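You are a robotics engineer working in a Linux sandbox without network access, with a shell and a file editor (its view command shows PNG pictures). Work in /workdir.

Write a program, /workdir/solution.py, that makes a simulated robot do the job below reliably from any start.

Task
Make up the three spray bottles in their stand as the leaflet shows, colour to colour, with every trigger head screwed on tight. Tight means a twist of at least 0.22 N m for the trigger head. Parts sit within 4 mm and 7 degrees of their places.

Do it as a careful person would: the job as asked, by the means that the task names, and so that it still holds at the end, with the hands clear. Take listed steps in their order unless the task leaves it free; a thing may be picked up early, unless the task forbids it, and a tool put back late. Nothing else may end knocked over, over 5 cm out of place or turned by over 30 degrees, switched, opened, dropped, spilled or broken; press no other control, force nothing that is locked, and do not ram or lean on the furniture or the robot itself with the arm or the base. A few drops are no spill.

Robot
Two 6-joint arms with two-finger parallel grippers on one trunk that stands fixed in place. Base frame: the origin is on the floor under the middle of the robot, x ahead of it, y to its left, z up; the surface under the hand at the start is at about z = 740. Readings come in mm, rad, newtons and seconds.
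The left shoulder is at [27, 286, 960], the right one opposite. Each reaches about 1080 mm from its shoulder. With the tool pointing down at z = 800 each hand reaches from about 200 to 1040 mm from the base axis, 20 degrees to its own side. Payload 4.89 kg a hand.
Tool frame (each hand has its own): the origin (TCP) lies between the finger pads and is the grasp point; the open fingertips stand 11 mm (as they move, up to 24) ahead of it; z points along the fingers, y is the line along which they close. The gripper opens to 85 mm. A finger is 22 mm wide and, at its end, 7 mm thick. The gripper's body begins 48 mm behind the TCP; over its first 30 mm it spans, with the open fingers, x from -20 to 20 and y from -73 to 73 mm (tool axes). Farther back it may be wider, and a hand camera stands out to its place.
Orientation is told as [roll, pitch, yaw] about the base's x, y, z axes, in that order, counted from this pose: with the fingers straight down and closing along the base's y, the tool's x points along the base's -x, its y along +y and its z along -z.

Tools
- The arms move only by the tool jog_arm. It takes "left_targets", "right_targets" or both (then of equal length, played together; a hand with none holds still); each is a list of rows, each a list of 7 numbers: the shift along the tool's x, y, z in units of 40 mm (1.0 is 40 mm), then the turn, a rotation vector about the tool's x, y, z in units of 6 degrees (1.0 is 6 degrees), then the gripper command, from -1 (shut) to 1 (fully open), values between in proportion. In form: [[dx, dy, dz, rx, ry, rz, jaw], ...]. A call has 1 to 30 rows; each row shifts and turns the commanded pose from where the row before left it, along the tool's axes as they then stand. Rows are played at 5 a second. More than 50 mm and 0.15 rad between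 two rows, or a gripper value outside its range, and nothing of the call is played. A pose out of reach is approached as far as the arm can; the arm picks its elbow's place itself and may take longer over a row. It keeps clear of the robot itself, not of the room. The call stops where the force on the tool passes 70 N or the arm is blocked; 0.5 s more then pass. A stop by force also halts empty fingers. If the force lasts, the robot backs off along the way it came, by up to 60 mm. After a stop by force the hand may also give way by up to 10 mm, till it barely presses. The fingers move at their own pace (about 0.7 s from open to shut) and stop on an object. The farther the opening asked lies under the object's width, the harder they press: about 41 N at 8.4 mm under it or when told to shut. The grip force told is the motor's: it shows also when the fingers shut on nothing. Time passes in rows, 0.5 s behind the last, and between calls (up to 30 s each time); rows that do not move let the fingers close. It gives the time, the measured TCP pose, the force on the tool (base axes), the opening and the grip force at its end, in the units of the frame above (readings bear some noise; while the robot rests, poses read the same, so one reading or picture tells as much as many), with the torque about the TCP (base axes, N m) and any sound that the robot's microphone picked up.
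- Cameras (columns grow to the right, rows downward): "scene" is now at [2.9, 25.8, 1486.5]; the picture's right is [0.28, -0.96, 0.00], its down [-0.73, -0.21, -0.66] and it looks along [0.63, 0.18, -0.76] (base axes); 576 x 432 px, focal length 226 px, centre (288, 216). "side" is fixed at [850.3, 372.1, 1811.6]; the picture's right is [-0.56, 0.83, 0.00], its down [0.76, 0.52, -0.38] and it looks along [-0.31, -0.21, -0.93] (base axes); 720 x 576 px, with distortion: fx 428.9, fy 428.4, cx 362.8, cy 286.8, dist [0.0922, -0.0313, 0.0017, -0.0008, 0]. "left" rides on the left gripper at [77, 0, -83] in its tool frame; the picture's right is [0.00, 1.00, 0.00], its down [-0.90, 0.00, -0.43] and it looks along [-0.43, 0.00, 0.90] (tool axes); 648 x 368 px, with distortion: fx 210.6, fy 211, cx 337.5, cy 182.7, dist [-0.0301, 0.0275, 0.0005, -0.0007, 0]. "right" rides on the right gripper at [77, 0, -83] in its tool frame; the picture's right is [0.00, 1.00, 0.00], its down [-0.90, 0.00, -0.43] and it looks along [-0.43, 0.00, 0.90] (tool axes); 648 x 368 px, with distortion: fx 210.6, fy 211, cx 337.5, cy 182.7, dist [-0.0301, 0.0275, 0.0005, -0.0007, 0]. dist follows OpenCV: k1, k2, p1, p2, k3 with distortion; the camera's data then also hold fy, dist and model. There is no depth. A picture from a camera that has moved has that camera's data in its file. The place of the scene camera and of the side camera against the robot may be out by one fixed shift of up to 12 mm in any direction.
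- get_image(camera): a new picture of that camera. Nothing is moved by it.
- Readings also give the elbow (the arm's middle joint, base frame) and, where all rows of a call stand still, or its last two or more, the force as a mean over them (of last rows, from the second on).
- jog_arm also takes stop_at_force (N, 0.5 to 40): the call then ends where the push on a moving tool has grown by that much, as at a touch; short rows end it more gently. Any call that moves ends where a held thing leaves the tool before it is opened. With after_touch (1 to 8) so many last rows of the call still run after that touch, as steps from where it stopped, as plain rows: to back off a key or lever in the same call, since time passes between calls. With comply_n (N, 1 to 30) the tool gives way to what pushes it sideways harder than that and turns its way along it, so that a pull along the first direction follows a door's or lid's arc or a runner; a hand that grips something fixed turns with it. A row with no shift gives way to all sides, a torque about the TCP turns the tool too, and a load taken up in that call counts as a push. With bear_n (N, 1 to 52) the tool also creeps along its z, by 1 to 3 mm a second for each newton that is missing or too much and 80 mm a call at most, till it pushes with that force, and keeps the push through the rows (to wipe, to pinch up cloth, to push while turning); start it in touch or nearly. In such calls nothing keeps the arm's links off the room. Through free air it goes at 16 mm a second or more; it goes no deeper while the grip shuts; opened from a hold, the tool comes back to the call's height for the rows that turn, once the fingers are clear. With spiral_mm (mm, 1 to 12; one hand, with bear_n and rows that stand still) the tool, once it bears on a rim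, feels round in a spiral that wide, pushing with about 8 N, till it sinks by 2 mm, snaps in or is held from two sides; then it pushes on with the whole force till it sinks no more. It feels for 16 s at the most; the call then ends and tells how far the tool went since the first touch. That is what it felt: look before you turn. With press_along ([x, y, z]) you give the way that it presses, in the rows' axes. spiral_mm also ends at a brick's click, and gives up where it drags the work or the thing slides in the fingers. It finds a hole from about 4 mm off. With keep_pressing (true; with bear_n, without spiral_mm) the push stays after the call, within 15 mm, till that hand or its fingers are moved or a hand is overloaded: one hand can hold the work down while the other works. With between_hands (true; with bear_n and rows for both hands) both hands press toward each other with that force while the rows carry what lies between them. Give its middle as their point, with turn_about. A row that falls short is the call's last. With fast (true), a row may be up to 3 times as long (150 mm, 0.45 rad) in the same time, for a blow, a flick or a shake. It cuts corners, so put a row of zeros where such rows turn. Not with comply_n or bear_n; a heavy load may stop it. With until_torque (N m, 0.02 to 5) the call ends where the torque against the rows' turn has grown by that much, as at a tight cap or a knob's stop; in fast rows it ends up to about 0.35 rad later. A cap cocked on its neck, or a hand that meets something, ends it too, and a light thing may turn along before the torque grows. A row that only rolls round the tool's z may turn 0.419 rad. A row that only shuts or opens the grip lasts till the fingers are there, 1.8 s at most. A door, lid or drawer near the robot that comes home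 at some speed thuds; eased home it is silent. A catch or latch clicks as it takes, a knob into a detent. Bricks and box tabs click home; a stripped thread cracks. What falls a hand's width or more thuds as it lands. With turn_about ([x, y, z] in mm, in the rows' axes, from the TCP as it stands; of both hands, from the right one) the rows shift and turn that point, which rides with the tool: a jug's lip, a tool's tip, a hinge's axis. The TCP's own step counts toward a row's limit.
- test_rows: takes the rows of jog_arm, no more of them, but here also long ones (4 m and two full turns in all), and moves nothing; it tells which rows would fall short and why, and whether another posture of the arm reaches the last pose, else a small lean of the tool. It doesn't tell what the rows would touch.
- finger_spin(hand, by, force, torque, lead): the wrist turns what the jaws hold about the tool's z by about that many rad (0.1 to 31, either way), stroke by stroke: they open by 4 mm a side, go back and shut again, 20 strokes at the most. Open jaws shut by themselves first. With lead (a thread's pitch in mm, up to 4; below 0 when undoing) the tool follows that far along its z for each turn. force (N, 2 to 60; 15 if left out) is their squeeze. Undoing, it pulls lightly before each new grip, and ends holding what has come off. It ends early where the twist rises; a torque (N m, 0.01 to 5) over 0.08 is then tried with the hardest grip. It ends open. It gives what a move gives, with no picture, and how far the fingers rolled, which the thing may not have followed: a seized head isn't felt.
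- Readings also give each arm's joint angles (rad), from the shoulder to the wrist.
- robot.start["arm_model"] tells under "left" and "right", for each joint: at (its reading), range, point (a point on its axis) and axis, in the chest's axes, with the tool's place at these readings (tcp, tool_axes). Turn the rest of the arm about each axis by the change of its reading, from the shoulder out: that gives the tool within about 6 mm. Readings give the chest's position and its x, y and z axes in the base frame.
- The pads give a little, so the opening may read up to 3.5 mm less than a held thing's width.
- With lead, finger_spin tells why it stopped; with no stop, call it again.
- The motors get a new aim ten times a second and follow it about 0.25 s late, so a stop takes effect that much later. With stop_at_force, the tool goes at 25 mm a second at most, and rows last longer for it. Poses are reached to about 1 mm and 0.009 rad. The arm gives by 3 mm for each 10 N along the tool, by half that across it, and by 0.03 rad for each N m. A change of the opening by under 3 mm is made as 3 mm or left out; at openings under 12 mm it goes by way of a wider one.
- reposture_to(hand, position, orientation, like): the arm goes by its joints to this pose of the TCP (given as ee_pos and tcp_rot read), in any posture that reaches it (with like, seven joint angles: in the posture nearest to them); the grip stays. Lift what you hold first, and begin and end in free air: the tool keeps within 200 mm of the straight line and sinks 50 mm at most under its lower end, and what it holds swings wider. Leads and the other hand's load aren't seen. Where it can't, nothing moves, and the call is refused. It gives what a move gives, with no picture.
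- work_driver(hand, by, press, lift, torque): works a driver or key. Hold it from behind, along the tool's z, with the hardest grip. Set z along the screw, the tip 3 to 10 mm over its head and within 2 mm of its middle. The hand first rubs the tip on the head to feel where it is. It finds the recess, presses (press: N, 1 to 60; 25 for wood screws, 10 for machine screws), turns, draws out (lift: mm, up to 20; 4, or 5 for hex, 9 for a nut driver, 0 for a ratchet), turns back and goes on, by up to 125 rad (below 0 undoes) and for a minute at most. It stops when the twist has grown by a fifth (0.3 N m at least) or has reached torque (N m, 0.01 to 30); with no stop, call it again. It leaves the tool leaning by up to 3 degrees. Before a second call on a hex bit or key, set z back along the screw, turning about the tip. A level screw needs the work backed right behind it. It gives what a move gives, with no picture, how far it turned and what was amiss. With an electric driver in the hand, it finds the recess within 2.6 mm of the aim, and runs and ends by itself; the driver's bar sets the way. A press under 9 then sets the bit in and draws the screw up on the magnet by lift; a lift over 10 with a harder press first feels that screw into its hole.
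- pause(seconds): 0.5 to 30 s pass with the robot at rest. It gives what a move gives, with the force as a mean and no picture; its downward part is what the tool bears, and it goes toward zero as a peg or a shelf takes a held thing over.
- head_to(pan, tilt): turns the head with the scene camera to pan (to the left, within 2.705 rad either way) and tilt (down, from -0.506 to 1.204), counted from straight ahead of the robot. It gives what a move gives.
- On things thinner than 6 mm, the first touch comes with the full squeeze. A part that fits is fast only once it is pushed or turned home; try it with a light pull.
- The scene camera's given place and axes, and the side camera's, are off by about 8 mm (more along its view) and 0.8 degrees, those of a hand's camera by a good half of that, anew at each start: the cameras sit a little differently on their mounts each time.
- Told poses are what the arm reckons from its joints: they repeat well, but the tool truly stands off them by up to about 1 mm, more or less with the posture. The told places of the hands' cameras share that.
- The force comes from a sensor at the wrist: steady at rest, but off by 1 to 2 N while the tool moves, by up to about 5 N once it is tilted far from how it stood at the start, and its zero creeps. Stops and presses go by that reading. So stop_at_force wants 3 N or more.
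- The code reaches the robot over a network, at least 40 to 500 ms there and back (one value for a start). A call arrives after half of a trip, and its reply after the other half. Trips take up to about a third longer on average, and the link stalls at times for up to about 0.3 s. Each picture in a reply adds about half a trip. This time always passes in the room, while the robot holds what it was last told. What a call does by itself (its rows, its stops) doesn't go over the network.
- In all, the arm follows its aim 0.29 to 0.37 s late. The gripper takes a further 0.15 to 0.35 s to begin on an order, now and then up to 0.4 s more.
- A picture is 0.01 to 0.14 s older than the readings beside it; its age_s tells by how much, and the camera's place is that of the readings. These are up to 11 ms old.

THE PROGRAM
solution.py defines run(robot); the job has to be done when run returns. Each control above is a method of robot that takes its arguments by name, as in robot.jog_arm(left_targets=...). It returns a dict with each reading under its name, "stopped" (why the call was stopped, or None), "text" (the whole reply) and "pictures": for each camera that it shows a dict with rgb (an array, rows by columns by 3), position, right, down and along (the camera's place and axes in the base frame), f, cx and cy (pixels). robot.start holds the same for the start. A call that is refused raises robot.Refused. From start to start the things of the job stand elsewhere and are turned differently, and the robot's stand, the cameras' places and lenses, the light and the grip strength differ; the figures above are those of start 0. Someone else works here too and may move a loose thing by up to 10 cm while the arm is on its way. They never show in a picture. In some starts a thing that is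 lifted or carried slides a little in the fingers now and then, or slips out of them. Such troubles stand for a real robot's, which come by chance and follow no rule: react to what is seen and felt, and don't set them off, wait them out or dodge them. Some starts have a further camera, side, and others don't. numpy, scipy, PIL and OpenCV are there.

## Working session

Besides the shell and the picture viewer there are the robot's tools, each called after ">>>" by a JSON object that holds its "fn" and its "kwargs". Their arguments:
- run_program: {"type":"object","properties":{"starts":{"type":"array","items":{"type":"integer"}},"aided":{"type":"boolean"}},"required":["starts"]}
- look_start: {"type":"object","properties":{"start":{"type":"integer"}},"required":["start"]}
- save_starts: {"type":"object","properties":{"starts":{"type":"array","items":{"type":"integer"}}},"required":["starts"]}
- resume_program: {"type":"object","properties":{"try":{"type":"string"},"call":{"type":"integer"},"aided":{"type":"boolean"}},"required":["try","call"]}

Start 0 reads:
t: 0.0
left_ee_pos: [608.1, 145.8, 1089.2]
left_tcp_rot: [0.0, 0.0, 0.002]
left_ft_force: [0.0, 0.0, 0.0]
left_ft_torque: [0.0, 0.0, 0.0]
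left_opening: 85.2
left_grasp_force: 0.0
left_joint angles: [0.243, 0.257, 0.0, 1.417, 1.674, 1.571, 0.246]
left_elbow: [163.1, 387.0, 1370.9]
right_ee_pos: [567.2, -264.7, 1114.4]
right_tcp_rot: [-0.002, 0.002, 0.001]
right_ft_force: [0.0, 0.0, 0.0]
right_ft_torque: [0.0, 0.0, 0.0]
right_opening: 85.2
right_grasp_force: 0.0
right_joint angles: [0.044, 0.054, 0.0, 1.588, 1.639, 1.573, 0.04]
right_elbow: [83.0, -412.0, 1384.0]
chest position: [-0.1, 0.1, 959.9]
chest axes: [[1.0, 0.0, 0.0], [0.0, 1.0, 0.0], [0.0, 0.0, 1.0]]
head pan, tilt: [0.283, 0.855]
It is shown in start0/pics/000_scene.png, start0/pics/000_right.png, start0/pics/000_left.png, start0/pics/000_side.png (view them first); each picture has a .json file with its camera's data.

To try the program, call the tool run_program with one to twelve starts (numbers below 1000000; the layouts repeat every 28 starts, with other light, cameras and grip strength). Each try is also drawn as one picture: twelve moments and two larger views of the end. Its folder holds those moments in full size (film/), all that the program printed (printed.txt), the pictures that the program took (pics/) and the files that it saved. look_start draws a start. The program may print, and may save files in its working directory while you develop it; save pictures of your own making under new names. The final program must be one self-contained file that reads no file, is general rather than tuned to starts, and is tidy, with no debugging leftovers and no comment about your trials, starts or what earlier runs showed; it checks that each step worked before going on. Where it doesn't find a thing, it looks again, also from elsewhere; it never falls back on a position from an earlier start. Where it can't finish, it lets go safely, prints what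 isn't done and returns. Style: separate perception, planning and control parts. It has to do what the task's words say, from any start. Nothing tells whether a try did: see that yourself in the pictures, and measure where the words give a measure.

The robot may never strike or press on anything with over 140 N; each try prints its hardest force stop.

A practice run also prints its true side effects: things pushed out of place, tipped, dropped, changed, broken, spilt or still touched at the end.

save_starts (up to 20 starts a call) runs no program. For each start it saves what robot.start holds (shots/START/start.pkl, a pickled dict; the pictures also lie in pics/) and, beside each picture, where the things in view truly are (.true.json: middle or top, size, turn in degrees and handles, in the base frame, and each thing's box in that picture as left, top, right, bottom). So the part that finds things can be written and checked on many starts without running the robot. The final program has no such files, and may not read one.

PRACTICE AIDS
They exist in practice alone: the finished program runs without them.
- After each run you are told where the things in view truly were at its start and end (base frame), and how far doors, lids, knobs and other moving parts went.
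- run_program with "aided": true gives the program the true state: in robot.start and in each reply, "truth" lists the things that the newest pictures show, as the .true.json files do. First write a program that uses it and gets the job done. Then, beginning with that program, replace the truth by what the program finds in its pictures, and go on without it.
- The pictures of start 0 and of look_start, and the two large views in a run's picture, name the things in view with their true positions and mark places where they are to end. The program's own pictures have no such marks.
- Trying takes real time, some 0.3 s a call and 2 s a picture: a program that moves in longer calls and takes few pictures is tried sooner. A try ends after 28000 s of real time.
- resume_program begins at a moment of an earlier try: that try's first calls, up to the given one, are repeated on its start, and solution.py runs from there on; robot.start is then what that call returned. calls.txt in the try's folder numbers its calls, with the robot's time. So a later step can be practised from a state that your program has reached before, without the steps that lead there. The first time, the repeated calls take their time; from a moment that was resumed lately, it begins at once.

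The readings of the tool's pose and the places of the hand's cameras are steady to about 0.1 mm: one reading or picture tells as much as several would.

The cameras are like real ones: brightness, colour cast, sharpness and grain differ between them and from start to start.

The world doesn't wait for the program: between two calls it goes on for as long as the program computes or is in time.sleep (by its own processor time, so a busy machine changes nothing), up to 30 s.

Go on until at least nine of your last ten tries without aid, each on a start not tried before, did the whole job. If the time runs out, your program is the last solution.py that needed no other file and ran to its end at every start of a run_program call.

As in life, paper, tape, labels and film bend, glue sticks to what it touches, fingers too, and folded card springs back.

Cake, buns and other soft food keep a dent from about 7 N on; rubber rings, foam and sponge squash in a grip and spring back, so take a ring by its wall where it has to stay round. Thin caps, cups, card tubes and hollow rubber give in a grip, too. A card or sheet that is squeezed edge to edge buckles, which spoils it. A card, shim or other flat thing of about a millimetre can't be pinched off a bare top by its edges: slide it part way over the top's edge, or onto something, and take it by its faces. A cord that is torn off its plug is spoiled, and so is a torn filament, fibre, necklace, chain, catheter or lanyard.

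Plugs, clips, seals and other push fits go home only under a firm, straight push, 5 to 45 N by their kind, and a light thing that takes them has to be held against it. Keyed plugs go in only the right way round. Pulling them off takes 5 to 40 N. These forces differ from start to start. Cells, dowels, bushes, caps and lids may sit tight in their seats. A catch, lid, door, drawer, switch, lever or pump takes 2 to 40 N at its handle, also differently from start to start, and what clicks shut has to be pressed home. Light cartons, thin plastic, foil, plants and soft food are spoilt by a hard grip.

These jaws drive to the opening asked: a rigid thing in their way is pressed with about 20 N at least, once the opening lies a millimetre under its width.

```bash
cd /workdir; ls -laR . | head -50; cat start0/pics/*.json; nproc; python3 -c "import cv2, scipy, numpy; print(cv2.__version__, scipy.__version__, numpy.__version__)"
```

```text
.:
total 16
drwxr-xr-x  4 agent agent 4096 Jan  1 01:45 .
drwxr-xr-x 22 root  root  4096 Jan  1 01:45 ..
drwxr-xr-x  2 agent agent 4096 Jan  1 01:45 pics
drwxr-xr-x  3 agent agent 4096 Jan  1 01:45 start0

./pics:
total 8
drwxr-xr-x 2 agent agent 4096 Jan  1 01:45 .
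drwxr-xr-x 4 agent agent 4096 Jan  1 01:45 ..

./start0:
total 12
drwxr-xr-x 3 agent agent 4096 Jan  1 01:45 .
drwxr-xr-x 4 agent agent 4096 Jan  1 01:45 ..
drwxr-xr-x 2 agent agent 4096 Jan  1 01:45 pics

./start0/pics:
total 1780
drwxr-xr-x 2 agent agent   4096 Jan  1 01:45 .
drwxr-xr-x 3 agent agent   4096 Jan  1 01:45 ..
-rw-r--r-- 1 agent agent    274 Jan  1  1970 000_left.json
-rw-r--r-- 1 agent agent 400848 Jan  1  1970 000_left.png
-rw-r--r-- 1 agent agent    275 Jan  1  1970 000_right.json
-rw-r--r-- 1 agent agent 326818 Jan  1  1970 000_right.png
-rw-r--r-- 1 agent agent    193 Jan  1  1970 000_scene.json
-rw-r--r-- 1 agent agent 377957 Jan  1  1970 000_scene.png
-rw-r--r-- 1 agent agent    275 Jan  1  1970 000_side.json
-rw-r--r-- 1 agent agent 687746 Jan  1  1970 000_side.png
{"position": [530.7, 145.5, 1171.8], "right": [-0.0012, 1.0, -0.0013], "down": [0.9029, 0.0017, 0.4298], "along": [0.4298, -0.0007, -0.9029], "f": 210.6, "cx": 337.5, "cy": 182.7, "fy": 211.0, "dist": [-0.0301, 0.0275, 0.0005, -0.0007, 0], "model": "radial", "age_s": 0.038}{"position": [490.6, -264.6, 1197.1], "right": [-0.0011, 1.0, -0.0036], "down": [0.9041, 0.0026, 0.4273], "along": [0.4273, -0.0028, -0.9041], "f": 210.6, "cx": 337.5, "cy": 182.7, "fy": 211.0, "dist": [-0.0301, 0.0275, 0.0005, -0.0007, 0], "model": "radial", "age_s": 0.023}{"position": [2.9, 25.8, 1486.5], "right": [0.2788, -0.9604, 0.0], "down": [-0.7253, -0.2105, -0.6555], "along": [0.6295, 0.1827, -0.7552], "f": 226.0, "cx": 288.0, "cy": 216.0, "age_s": 0.037}{"position": [850.3, 372.1, 1811.6], "right": [-0.5635, 0.8261, 0.0], "down": [0.7646, 0.5216, -0.3785], "along": [-0.3127, -0.2133, -0.9256], "f": 428.9, "cx": 362.8, "cy": 286.8, "fy": 428.4, "dist": [0.0922, -0.0313, 0.0017, -0.0008, 0], "model": "radial",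 "age_s": 0.082}2
4.12.0 1.16.1 2.3.5
```

View /workdir/start0/pics/000_scene.png

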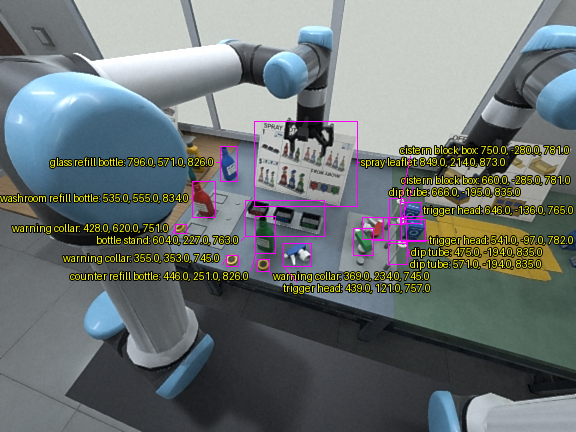

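View /workdir/start0/pics/000_right.png

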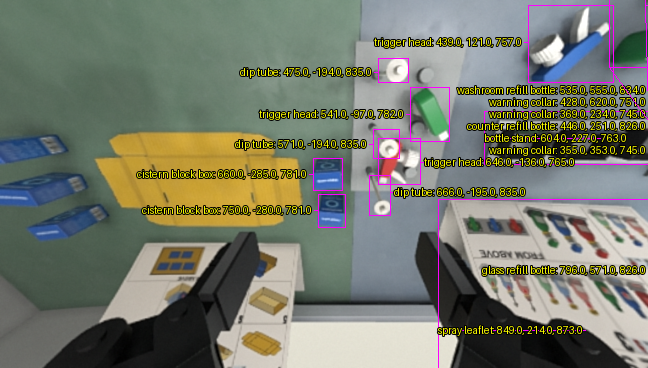

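View /workdir/start0/pics/000_left.png

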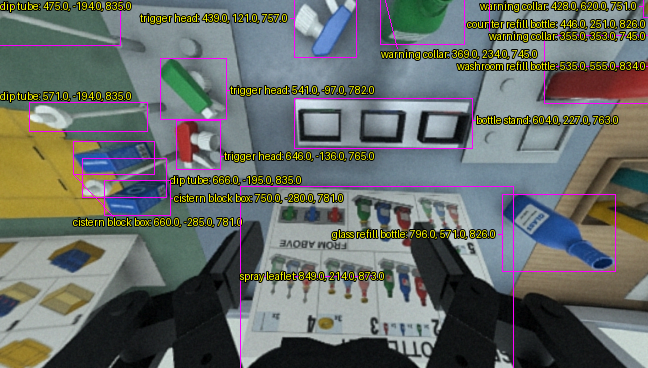

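View /workdir/start0/pics/000_side.png

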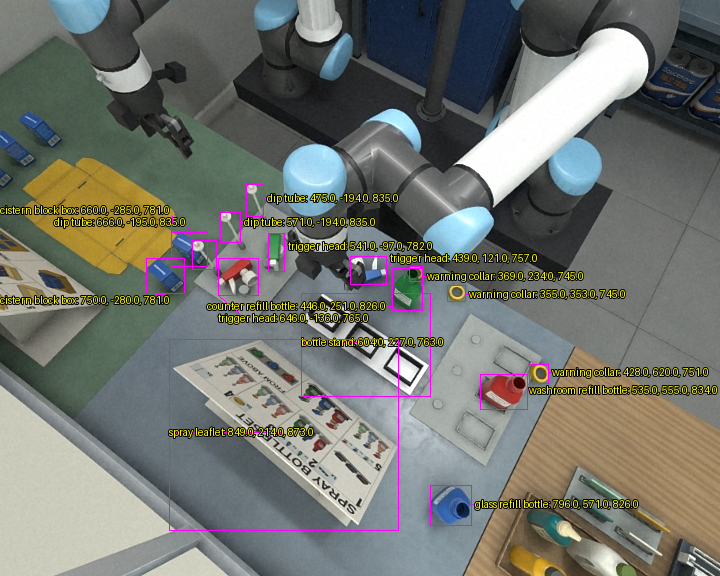

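>>> {"fn": "save_starts", "kwargs": {"starts": [0,1,2,3,4,5,6,7,8,9,10,11,12,13]}}

```text
shots/0: start.pkl, pics/000_scene.true.json, pics/000_right.true.json, pics/000_left.true.json, pics/000_side.true.json
shots/1: start.pkl, pics/000_scene.true.json, pics/000_right.true.json, pics/000_left.true.json, pics/000_side.true.json
shots/2: start.pkl, pics/000_scene.true.json, pics/000_right.true.json, pics/000_left.true.json, pics/000_side.true.json
shots/3: start.pkl, pics/000_scene.true.json, pics/000_right.true.json, pics/000_left.true.json, pics/000_side.true.json
shots/4: start.pkl, pics/000_scene.true.json, pics/000_right.true.json, pics/000_left.true.json, pics/000_side.true.json
shots/5: start.pkl, pics/000_scene.true.json, pics/000_right.true.json, pics/000_left.true.json, pics/000_side.true.json
shots/6: start.pkl, pics/000_scene.true.json, pics/000_right.true.json, pics/000_left.true.json, pics/000_side.true.json
shots/7: start.pkl, pics/000_scene.true.json, pics/000_right.true.json, pics/000_left.true.json, pics/000_side.true.json
shots/8: start.pkl, pics/000_scene.true.json, pics/000_right.true.json, pics/000_left.true.json, pics/000_side.true.json
shots/9: start.pkl, pics/000_scene.true.json, pics/000_right.true.json, pics/000_left.true.json, pics/000_side.true.json
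shots/10: start.pkl, pics/000_scene.true.json, pics/000_right.true.json, pics/000_left.true.json, pics/000_side.true.json
shots/11: start.pkl, pics/000_scene.true.json, pics/000_right.true.json, pics/000_left.true.json, pics/000_side.true.json
shots/12: start.pkl, pics/000_scene.true.json, pics/000_right.true.json, pics/000_left.true.json, pics/000_side.true.json
shots/13: start.pkl, pics/000_scene.true.json, pics/000_right.true.json, pics/000_left.true.json, pics/000_side.true.json
```

>>> {"fn": "save_starts", "kwargs": {"starts": [14,15,16,17,18,19,20,21,22,23,24,25,26,27]}}

```text
shots/14: start.pkl, pics/000_scene.true.json, pics/000_right.true.json, pics/000_left.true.json, pics/000_side.true.json
shots/15: start.pkl, pics/000_scene.true.json, pics/000_right.true.json, pics/000_left.true.json, pics/000_side.true.json
shots/16: start.pkl, pics/000_scene.true.json, pics/000_right.true.json, pics/000_left.true.json, pics/000_side.true.json
shots/17: start.pkl, pics/000_scene.true.json, pics/000_right.true.json, pics/000_left.true.json, pics/000_side.true.json
shots/18: start.pkl, pics/000_scene.true.json, pics/000_right.true.json, pics/000_left.true.json, pics/000_side.true.json
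shots/19: start.pkl, pics/000_scene.true.json, pics/000_right.true.json, pics/000_left.true.json, pics/000_side.true.json
shots/20: start.pkl, pics/000_scene.true.json, pics/000_right.true.json, pics/000_left.true.json, pics/000_side.true.json
shots/21: start.pkl, pics/000_scene.true.json, pics/000_right.true.json, pics/000_left.true.json, pics/000_side.true.json
shots/22: start.pkl, pics/000_scene.true.json, pics/000_right.true.json, pics/000_left.true.json, pics/000_side.true.json
shots/23: start.pkl, pics/000_scene.true.json, pics/000_right.true.json, pics/000_left.true.json, pics/000_side.true.json
shots/24: start.pkl, pics/000_scene.true.json, pics/000_right.true.json, pics/000_left.true.json, pics/000_side.true.json
shots/25: start.pkl, pics/000_scene.true.json, pics/000_right.true.json, pics/000_left.true.json, pics/000_side.true.json
shots/26: start.pkl, pics/000_scene.true.json, pics/000_right.true.json, pics/000_left.true.json, pics/000_side.true.json
shots/27: start.pkl, pics/000_scene.true.json, pics/000_right.true.json, pics/000_left.true.json, pics/000_side.true.json
```

```bash
cd /workdir; ls shots/0/pics; for c in scene left; do cat shots/0/pics/000_$c.true.json; echo; done; python3 -c "
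import pickle,pprint
d=pickle.load(open('shots/0/start.pkl','rb'))
for k,v in d.items():
    if k=='pictures':
        for c,p in v.items(): print(c,{a:(b.shape if a=='rgb' else b) for a,b in p.items()})
    else: print(k, pprint.pformat(v,width=200))
"
```

```text
000_left.json
000_left.png
000_left.true.json
000_right.json
000_right.png
000_right.true.json
000_scene.json
000_scene.png
000_scene.true.json
000_side.json
000_side.png
000_side.true.json
{"time_s": 0.0, "things": [{"name": "bottle stand", "centre": [604.0, 227.0, 763.0], "size": [330.0, 90.0, 46.0], "yaw": -91.0, "tilt": 0, "foot_top_z": [740.0, 786.0], "box": [245, 200, 324, 236]}, {"name": "washroom refill bottle", "centre": [535.0, 555.0, 834.0], "size": [66.0, 44.0, 172.0], "yaw": -90.0, "tilt": 0, "foot_top_z": [748.0, 920.0], "box": [192, 181, 215, 217]}, {"name": "warning collar", "centre": [428.0, 620.0, 751.0], "size": [44.0, 44.0, 11.0], "yaw": 154.0, "tilt": 15, "foot_top_z": [738.0, 764.0], "box": [175, 224, 186, 233]}, {"name": "dip tube", "centre": [475.0, -194.0, 835.0], "size": [26.0, 26.0, 174.0], "yaw": -90.0, "tilt": 0, "foot_top_z": [748.0, 922.0], "box": [388, 240, 407, 264]}, {"name": "glass refill bottle", "centre": [796.0, 571.0, 826.0], "size": [66.0, 44.0, 172.0], "yaw": 160.0, "tilt": 0, "foot_top_z": [740.0, 912.0], "box": [220, 146, 237, 181]}, {"name": "warning collar", "centre": [369.0, 234.0, 745.0], "size": [44.0, 44.0, 11.0], "yaw": -174.0, "tilt": 0, "foot_top_z": [740.0, 751.0], "box": [257, 259, 269, 271]}, {"name": "dip tube", "centre": [571.0, -194.0, 835.0], "size": [26.0, 26.0, 174.0], "yaw": -90.0, "tilt": 0, "foot_top_z": [748.0, 922.0], "box": [388, 217, 406, 243]}, {"name": "counter refill bottle", "centre": [446.0, 251.0, 826.0], "size": [66.0, 44.0, 172.0], "yaw":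 86.0, "tilt": 0, "foot_top_z": [740.0, 912.0], "box": [255, 216, 275, 253]}, {"name": "warning collar", "centre": [355.0, 353.0, 745.0], "size": [44.0, 44.0, 11.0], "yaw": 157.0, "tilt": 0, "foot_top_z": [740.0, 751.0], "box": [226, 255, 238, 266]}, {"name": "dip tube", "centre": [666.0, -195.0, 835.0], "size": [26.0, 26.0, 174.0], "yaw": -90.0, "tilt": 0, "foot_top_z": [748.0, 922.0], "box": [389, 198, 404, 224]}, {"name": "trigger head", "centre": [646.0, -136.0, 765.0], "size": [35.0, 97.0, 68.0], "yaw": -99.0, "tilt": 94, "foot_top_z": [744.0, 785.0], "box": [362, 217, 383, 239]}, {"name": "trigger head", "centre": [439.0, 121.0, 757.0], "size": [35.0, 97.0, 68.0], "yaw": 55.0, "tilt": 94, "foot_top_z": [736.0, 777.0], "box": [283, 243, 311, 266]}, {"name": "trigger head", "centre": [541.0, -97.0, 782.0], "size": [35.0, 97.0, 68.0], "yaw": 125.0, "tilt": 0, "foot_top_z": [748.0, 816.0], "box": [353, 228, 373, 255]}, {"name": "cistern block box", "centre": [660.0, -285.0, 781.0], "size": [54.0, 36.0, 82.0], "yaw": -86.0, "tilt": 0, "foot_top_z": [740.0, 822.0], "box": [401, 219, 425, 241]}, {"name": "spray leaflet", "centre": [849.0, 214.0, 873.0], "size": [420.0, 193.0, 265.0], "yaw": -92.0, "tilt": 0, "foot_top_z": [740.0, 1005.0], "box": [254, 121, 357, 206]}, {"name": "cistern block box", "centre": [750.0, -280.0, 781.0], "size": [54.0, 36.0, 82.0], "yaw": -96.0, "tilt": 0, "foot_top_z": [740.0, 822.0], "box": [400, 202, 421, 223]}]}
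{"time_s": 0.0, "things": [{"name": "bottle stand", "centre": [604.0, 227.0, 763.0], "size": [330.0, 90.0, 46.0], "yaw": -91.0, "tilt": 0, "foot_top_z": [740.0, 786.0], "box": [294, 98, 472, 148]}, {"name": "washroom refill bottle", "centre": [535.0, 555.0, 834.0], "size": [66.0, 44.0, 172.0], "yaw": -90.0, "tilt": 0, "foot_top_z": [748.0, 920.0], "box": [544, 35, 848, 103]}, {"name": "warning collar", "centre": [428.0, 620.0, 751.0], "size": [44.0, 44.0, 11.0], "yaw": 154.0, "tilt": 15, "foot_top_z": [738.0, 764.0], "box": [643, -39, 708, 17]}, {"name": "dip tube", "centre": [475.0, -194.0, 835.0], "size": [26.0, 26.0, 174.0], "yaw": -90.0, "tilt": 0, "foot_top_z": [748.0, 922.0], "box": [-91, -30, 120, 45]}, {"name": "glass refill bottle", "centre": [796.0, 571.0, 826.0], "size": [66.0, 44.0, 172.0], "yaw": 160.0, "tilt": 0, "foot_top_z": [740.0, 912.0], "box": [502, 194, 615, 271]}, {"name": "warning collar", "centre": [369.0, 234.0, 745.0], "size": [44.0, 44.0, 11.0], "yaw": -174.0, "tilt": 0, "foot_top_z": [740.0, 751.0], "box": [381, -59, 413, -15]}, {"name": "dip tube", "centre": [571.0, -194.0, 835.0], "size": [26.0, 26.0, 174.0], "yaw": -90.0, "tilt": 0, "foot_top_z": [748.0, 922.0], "box": [29, 102, 147, 131]}, {"name": "counter refill bottle", "centre": [446.0, 251.0, 826.0], "size": [66.0, 44.0, 172.0], "yaw": 86.0, "tilt": 0, "foot_top_z": [740.0, 912.0], "box": [380, -37, 464, 44]}, {"name": "warning collar", "centre": [355.0, 353.0, 745.0], "size": [44.0, 44.0, 11.0], "yaw": 157.0, "tilt": 0, "foot_top_z": [740.0, 751.0], "box": [463, -84, 504, -30]}, {"name": "dip tube", "centre": [666.0, -195.0, 835.0], "size": [26.0, 26.0, 174.0], "yaw": -90.0, "tilt": 0, "foot_top_z": [748.0, 922.0], "box": [82, 158, 166, 197]}, {"name": "trigger head", "centre": [646.0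, -136.0, 765.0], "size": [35.0, 97.0, 68.0], "yaw": -99.0, "tilt": 94, "foot_top_z": [744.0, 785.0], "box": [176, 120, 220, 169]}, {"name": "trigger head", "centre": [439.0, 121.0, 757.0], "size": [35.0, 97.0, 68.0], "yaw": 55.0, "tilt": 94, "foot_top_z": [736.0, 777.0], "box": [294, -21, 356, 57]}, {"name": "trigger head", "centre": [541.0, -97.0, 782.0], "size": [35.0, 97.0, 68.0], "yaw": 125.0, "tilt": 0, "foot_top_z": [748.0, 816.0], "box": [160, 58, 226, 119]}, {"name": "cistern block box", "centre": [660.0, -285.0, 781.0], "size": [54.0, 36.0, 82.0], "yaw": -86.0, "tilt": 0, "foot_top_z": [740.0, 822.0], "box": [73, 141, 154, 174]}, {"name": "spray leaflet", "centre": [849.0, 214.0, 873.0], "size": [420.0, 193.0, 265.0], "yaw": -92.0, "tilt": 0, "foot_top_z": [740.0, 1005.0], "box": [240, 186, 513, 369]}, {"name": "cistern block box", "centre": [750.0, -280.0, 781.0], "size": [54.0, 36.0, 82.0], "yaw": -96.0, "tilt": 0, "foot_top_z": [740.0, 822.0], "box": [104, 180, 170, 215]}]}
stopped None
text ('t: 0.0\n'
 'left_ee_pos: [608.1, 145.8, 1089.2]\n'
 'left_tcp_rot: [0.0, 0.0, 0.002]\n'
 'left_ft_force: [0.0, 0.0, 0.0]\n'
 'left_ft_torque: [0.0, 0.0, 0.0]\n'
 'left_opening: 85.2\n'
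 'left_grasp_force: 0.0\n'
 'left_joint angles: [0.243, 0.257, 0.0, 1.417, 1.674, 1.571, 0.246]\n'
 'left_elbow: [163.1, 387.0, 1370.9]\n'
 'right_ee_pos: [567.2, -264.7, 1114.4]\n'
 'right_tcp_rot: [-0.002, 0.002, 0.001]\n'
 'right_ft_force: [0.0, 0.0, 0.0]\n'
 'right_ft_torque: [0.0, 0.0, 0.0]\n'
 'right_opening: 85.2\n'
 'right_grasp_force: 0.0\n'
 'right_joint angles: [0.044, 0.054, 0.0, 1.588, 1.639, 1.573, 0.04]\n'
 'right_elbow: [83.0, -412.0, 1384.0]\n'
 'chest position: [-0.1, 0.1, 959.9]\n'
 'chest axes: [[1.0, 0.0, 0.0], [0.0, 1.0, 0.0], [0.0, 0.0, 1.0]]\n'
 'head pan, tilt: [0.283, 0.855]')
t 0.0
left_ee_pos [608.1, 145.8, 1089.2]
left_tcp_rot [0.0, 0.0, 0.002]
left_ft_force [0.0, 0.0, 0.0]
left_ft_torque [0.0, 0.0, 0.0]
left_opening 85.2
left_grasp_force 0.0
left_joint angles [0.243, 0.257, 0.0, 1.417, 1.674, 1.571, 0.246]
left_elbow [163.1, 387.0, 1370.9]
right_ee_pos [567.2, -264.7, 1114.4]
right_tcp_rot [-0.002, 0.002, 0.001]
right_ft_force [0.0, 0.0, 0.0]
right_ft_torque [0.0, 0.0, 0.0]
right_opening 85.2
right_grasp_force 0.0
right_joint angles [0.044, 0.054, 0.0, 1.588, 1.639, 1.573, 0.04]
right_elbow [83.0, -412.0, 1384.0]
chest position [-0.1, 0.1, 959.9]
chest axes [[1.0, 0.0, 0.0], [0.0, 1.0, 0.0], [0.0, 0.0, 1.0]]
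head pan, tilt [0.283, 0.855]
scene {'position': array([   2.9,   25.8, 1486.5]), 'right': array([ 0.2788, -0.9604,  0.    ]), 'down': array([-0.7253, -0.2105, -0.6555]), 'along': array([ 0.6295,  0.1827, -0.7552]), 'f': 226.0, 'cx': 288.0, 'cy': 216.0, 'age_s': 0.037, 'rgb': (432, 576, 3)}
right {'position': array([ 490.6, -264.6, 1197.1]), 'right': array([-0.0011,  1.    , -0.0036]), 'down': array([0.9041, 0.0026, 0.4273]), 'along': array([ 0.4273, -0.0028, -0.9041]), 'f': 210.6, 'cx': 337.5, 'cy': 182.7, 'fy': 211.0, 'dist': array([-0.0301,  0.0275,  0.0005, -0.0007,  0.    ]), 'model': 'radial', 'age_s': 0.023, 'rgb': (368, 648, 3)}
left {'position': array([ 530.7,  145.5, 1171.8]), 'right': array([-0.0012,  1.    , -0.0013]), 'down': array([0.9029, 0.0017, 0.4298]), 'along': array([ 4.298e-01, -7.000e-04, -9.029e-01]), 'f': 210.6, 'cx': 337.5, 'cy': 182.7, 'fy': 211.0, 'dist': array([-0.0301,  0.0275,  0.0005, -0.0007,  0.    ]), 'model': 'radial', 'age_s': 0.038, 'rgb': (368, 648, 3)}
side {'position': array([ 850.3,  372.1, 1811.6]), 'right': array([-0.5635,  0.8261,  0.    ]), 'down': array([ 0.7646,  0.5216, -0.3785]), 'along': array([-0.3127, -0.2133, -0.9256]), 'f': 428.9, 'cx': 362.8, 'cy': 286.8, 'fy': 428.4, 'dist': array([ 0.0922, -0.0313,  0.0017, -0.0008,  0.    ]), 'model': 'radial', 'age_s': 0.082, 'rgb': (576, 720, 3)}
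arm_model {'left': {'at': [0.2433, 0.25691, 0.0, 1.41651, 1.67395, 1.5708, 0.24557],
          'axis': [[0.0, 0.0, -1.0], [0.2408, 0.9706, 0.0], [0.0, 0.0, 0.0], [0.2408, 0.9706, 0.0], [-0.2408, -0.9706, 0.0], [0.9706, -0.2408, 0.0005], [-0.0005, 0.0001, 1.0]],
          'point': [[60.0, 420.0, 0.0], [26.8, 286.1, 0.0], [26.8, 286.1, 0.0], [163.1, 387.2, 411.1], [541.6, 293.3, 370.9], [511.0, 170.0, 370.9], [608.1, 145.9, 270.9]],
          'range': [[-2.96706, 2.96706], [-1.65806, 1.95477], [0.0, 0.0], [0.03491, 2.86234], [-1.15192, 4.76475], [-2.96706, 2.96706], [-3.05433, 3.05433]],
          'slides': [False, False, False, False, False, False, False],
          'tcp': [608.2, 145.9, 128.9],
          'tool_axes': [[-1.0, -0.0023, -0.0005], [-0.0023, 1.0, -0.0001], [0.0005, -0.0001, -1.0]]},
 'right': {'at': [0.04294, 0.05393, 0.0, 1.58808, 1.63956, 1.57307, 0.04067],
           'axis': [[0.0, 0.0, 1.0], [-0.0429, 0.9991, 0.0], [0.0, 0.0, 0.0], [-0.0429, 0.9991, 0.0], [0.0429, -0.9991, 0.0], [-0.9991, -0.0429, 0.0024], [-0.0023, -0.0023, -1.0]],
           'point': [[60.0, -420.0, 0.0], [54.1, -282.1, 0.0], [54.1, -282.1, 0.0], [82.6, -412.0, 424.4], [473.2, -395.3, 396.5], [467.8, -268.4, 396.5], [567.5, -264.3, 296.3]],
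           'range': [[-2.96706, 2.96706], [-1.65806, 1.95477], [0.0, 0.0], [0.03491, 2.86234], [-1.15192, 4.76475], [-2.96706, 2.96706], [-3.05433, 3.05433]],
           'slides': [False, False, False, False, False, False, False],
           'tcp': [567.1, -264.7, 154.2],
           'tool_axes': [[-1.0, -0.0021, 0.0023], [-0.0021, 1.0, -0.0023], [-0.0023, -0.0023, -1.0]]}}
```

```bash
cd /workdir; mkdir -p dev; cat > dev/lay.py <<'E'
import json,glob,pickle
for s in range(28):
    T={}
    for f in glob.glob(f'shots/{s}/pics/*.true.json'):
        for t in json.load(open(f))['things']:
            T[(t['name'],tuple(t['centre']))]=t
    d=pickle.load(open(f'shots/{s}/start.pkl','rb'))
    print('==',s,list(d['pictures']),d['left_ee_pos'],d['right_ee_pos'],d['chest position'],d['head pan, tilt'])
    for k in sorted(T):
        t=T[k]
        if 'cistern' in t['name']: continue
        print('   ',t['name'][:14].ljust(14),[int(x) for x in t['centre']],[int(x) for x in t['size']],int(t['yaw']),t['tilt'],[int(x) for x in t['foot_top_z']])
E
python3 dev/lay.py > dev/lay.txt; head -130 dev/lay.txt
```

```text
== 0 ['scene', 'right', 'left', 'side'] [608.1, 145.8, 1089.2] [567.2, -264.7, 1114.4] [-0.1, 0.1, 959.9] [0.283, 0.855]
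    bottle stand   [604, 227, 763] [330, 90, 46] -91 0 [740, 786]
    counter refill [446, 251, 826] [66, 44, 172] 86 0 [740, 912]
    dip tube       [475, -194, 835] [26, 26, 174] -90 0 [748, 922]
    dip tube       [571, -194, 835] [26, 26, 174] -90 0 [748, 922]
    dip tube       [666, -195, 835] [26, 26, 174] -90 0 [748, 922]
    glass refill b [796, 571, 826] [66, 44, 172] 160 0 [740, 912]
    spray leaflet  [849, 214, 873] [420, 193, 265] -92 0 [740, 1005]
    trigger head   [439, 121, 757] [35, 97, 68] 55 94 [736, 777]
    trigger head   [541, -97, 782] [35, 97, 68] 125 0 [748, 816]
    trigger head   [646, -136, 765] [35, 97, 68] -99 94 [744, 785]
    warning collar [355, 353, 745] [44, 44, 11] 157 0 [740, 751]
    warning collar [369, 234, 745] [44, 44, 11] -174 0 [740, 751]
    warning collar [428, 620, 751] [44, 44, 11] 154 15 [738, 764]
    washroom refil [535, 555, 834] [66, 44, 172] -90 0 [748, 920]
== 1 ['scene', 'right', 'left', 'side'] [540.4, 150.0, 1083.3] [581.0, -380.2, 1067.3] [0.1, 0.1, 960.0] [0.22, 0.986]
    bottle stand   [522, 159, 763] [330, 90, 46] -89 0 [740, 786]
    counter refill [386, 285, 826] [66, 44, 172] 7 0 [740, 912]
    dip tube       [357, -233, 835] [26, 26, 174] -86 0 [748, 922]
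    dip tube       [452, -226, 835] [26, 26, 174] -86 0 [748, 922]
    dip tube       [546, -220, 835] [26, 26, 174] -86 0 [748, 922]
    glass refill b [417, 205, 826] [66, 44, 172] 141 0 [740, 912]
    trigger head   [330, 57, 757] [35, 97, 68] -140 94 [736, 777]
    trigger head   [445, -120, 782] [35, 97, 68] -176 0 [748, 816]
    trigger head   [638, -134, 757] [35, 97, 68] 89 94 [736, 778]
    warning collar [439, 600, 745] [44, 44, 11] -95 0 [740, 751]
    warning collar [523, 582, 745] [44, 44, 11] 128 0 [740, 751]
    warning collar [643, 554, 751] [44, 44, 11] -137 14 [738, 763]
    washroom refil [485, 505, 834] [66, 44, 172] -90 0 [748, 920]Traceback (most recent call last):
  File "/workdir/dev/lay.py", line 12, in <module>
    print('   ',t['name'][:14].ljust(14),[int(x) for x in t['centre']],[int(x) for x in t['size']],int(t['yaw']),t['tilt'],[int(x) for x in t['foot_top_z']])
                                                                                        ~^^^^^^^^
KeyError: 'size'
```

```bash
cd /workdir; python3 -c "
import cv2,numpy as np
ims=[cv2.imread(f'shots/{s}/pics/000_scene.png') for s in range(12)]
rows=[np.hstack([i[60:330,100:500] for i in ims[r*4:r*4+4]]) for r in range(3)]
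cv2.imwrite('dev/m.png',np.vstack(rows))
"
```

```text
(no output)
```

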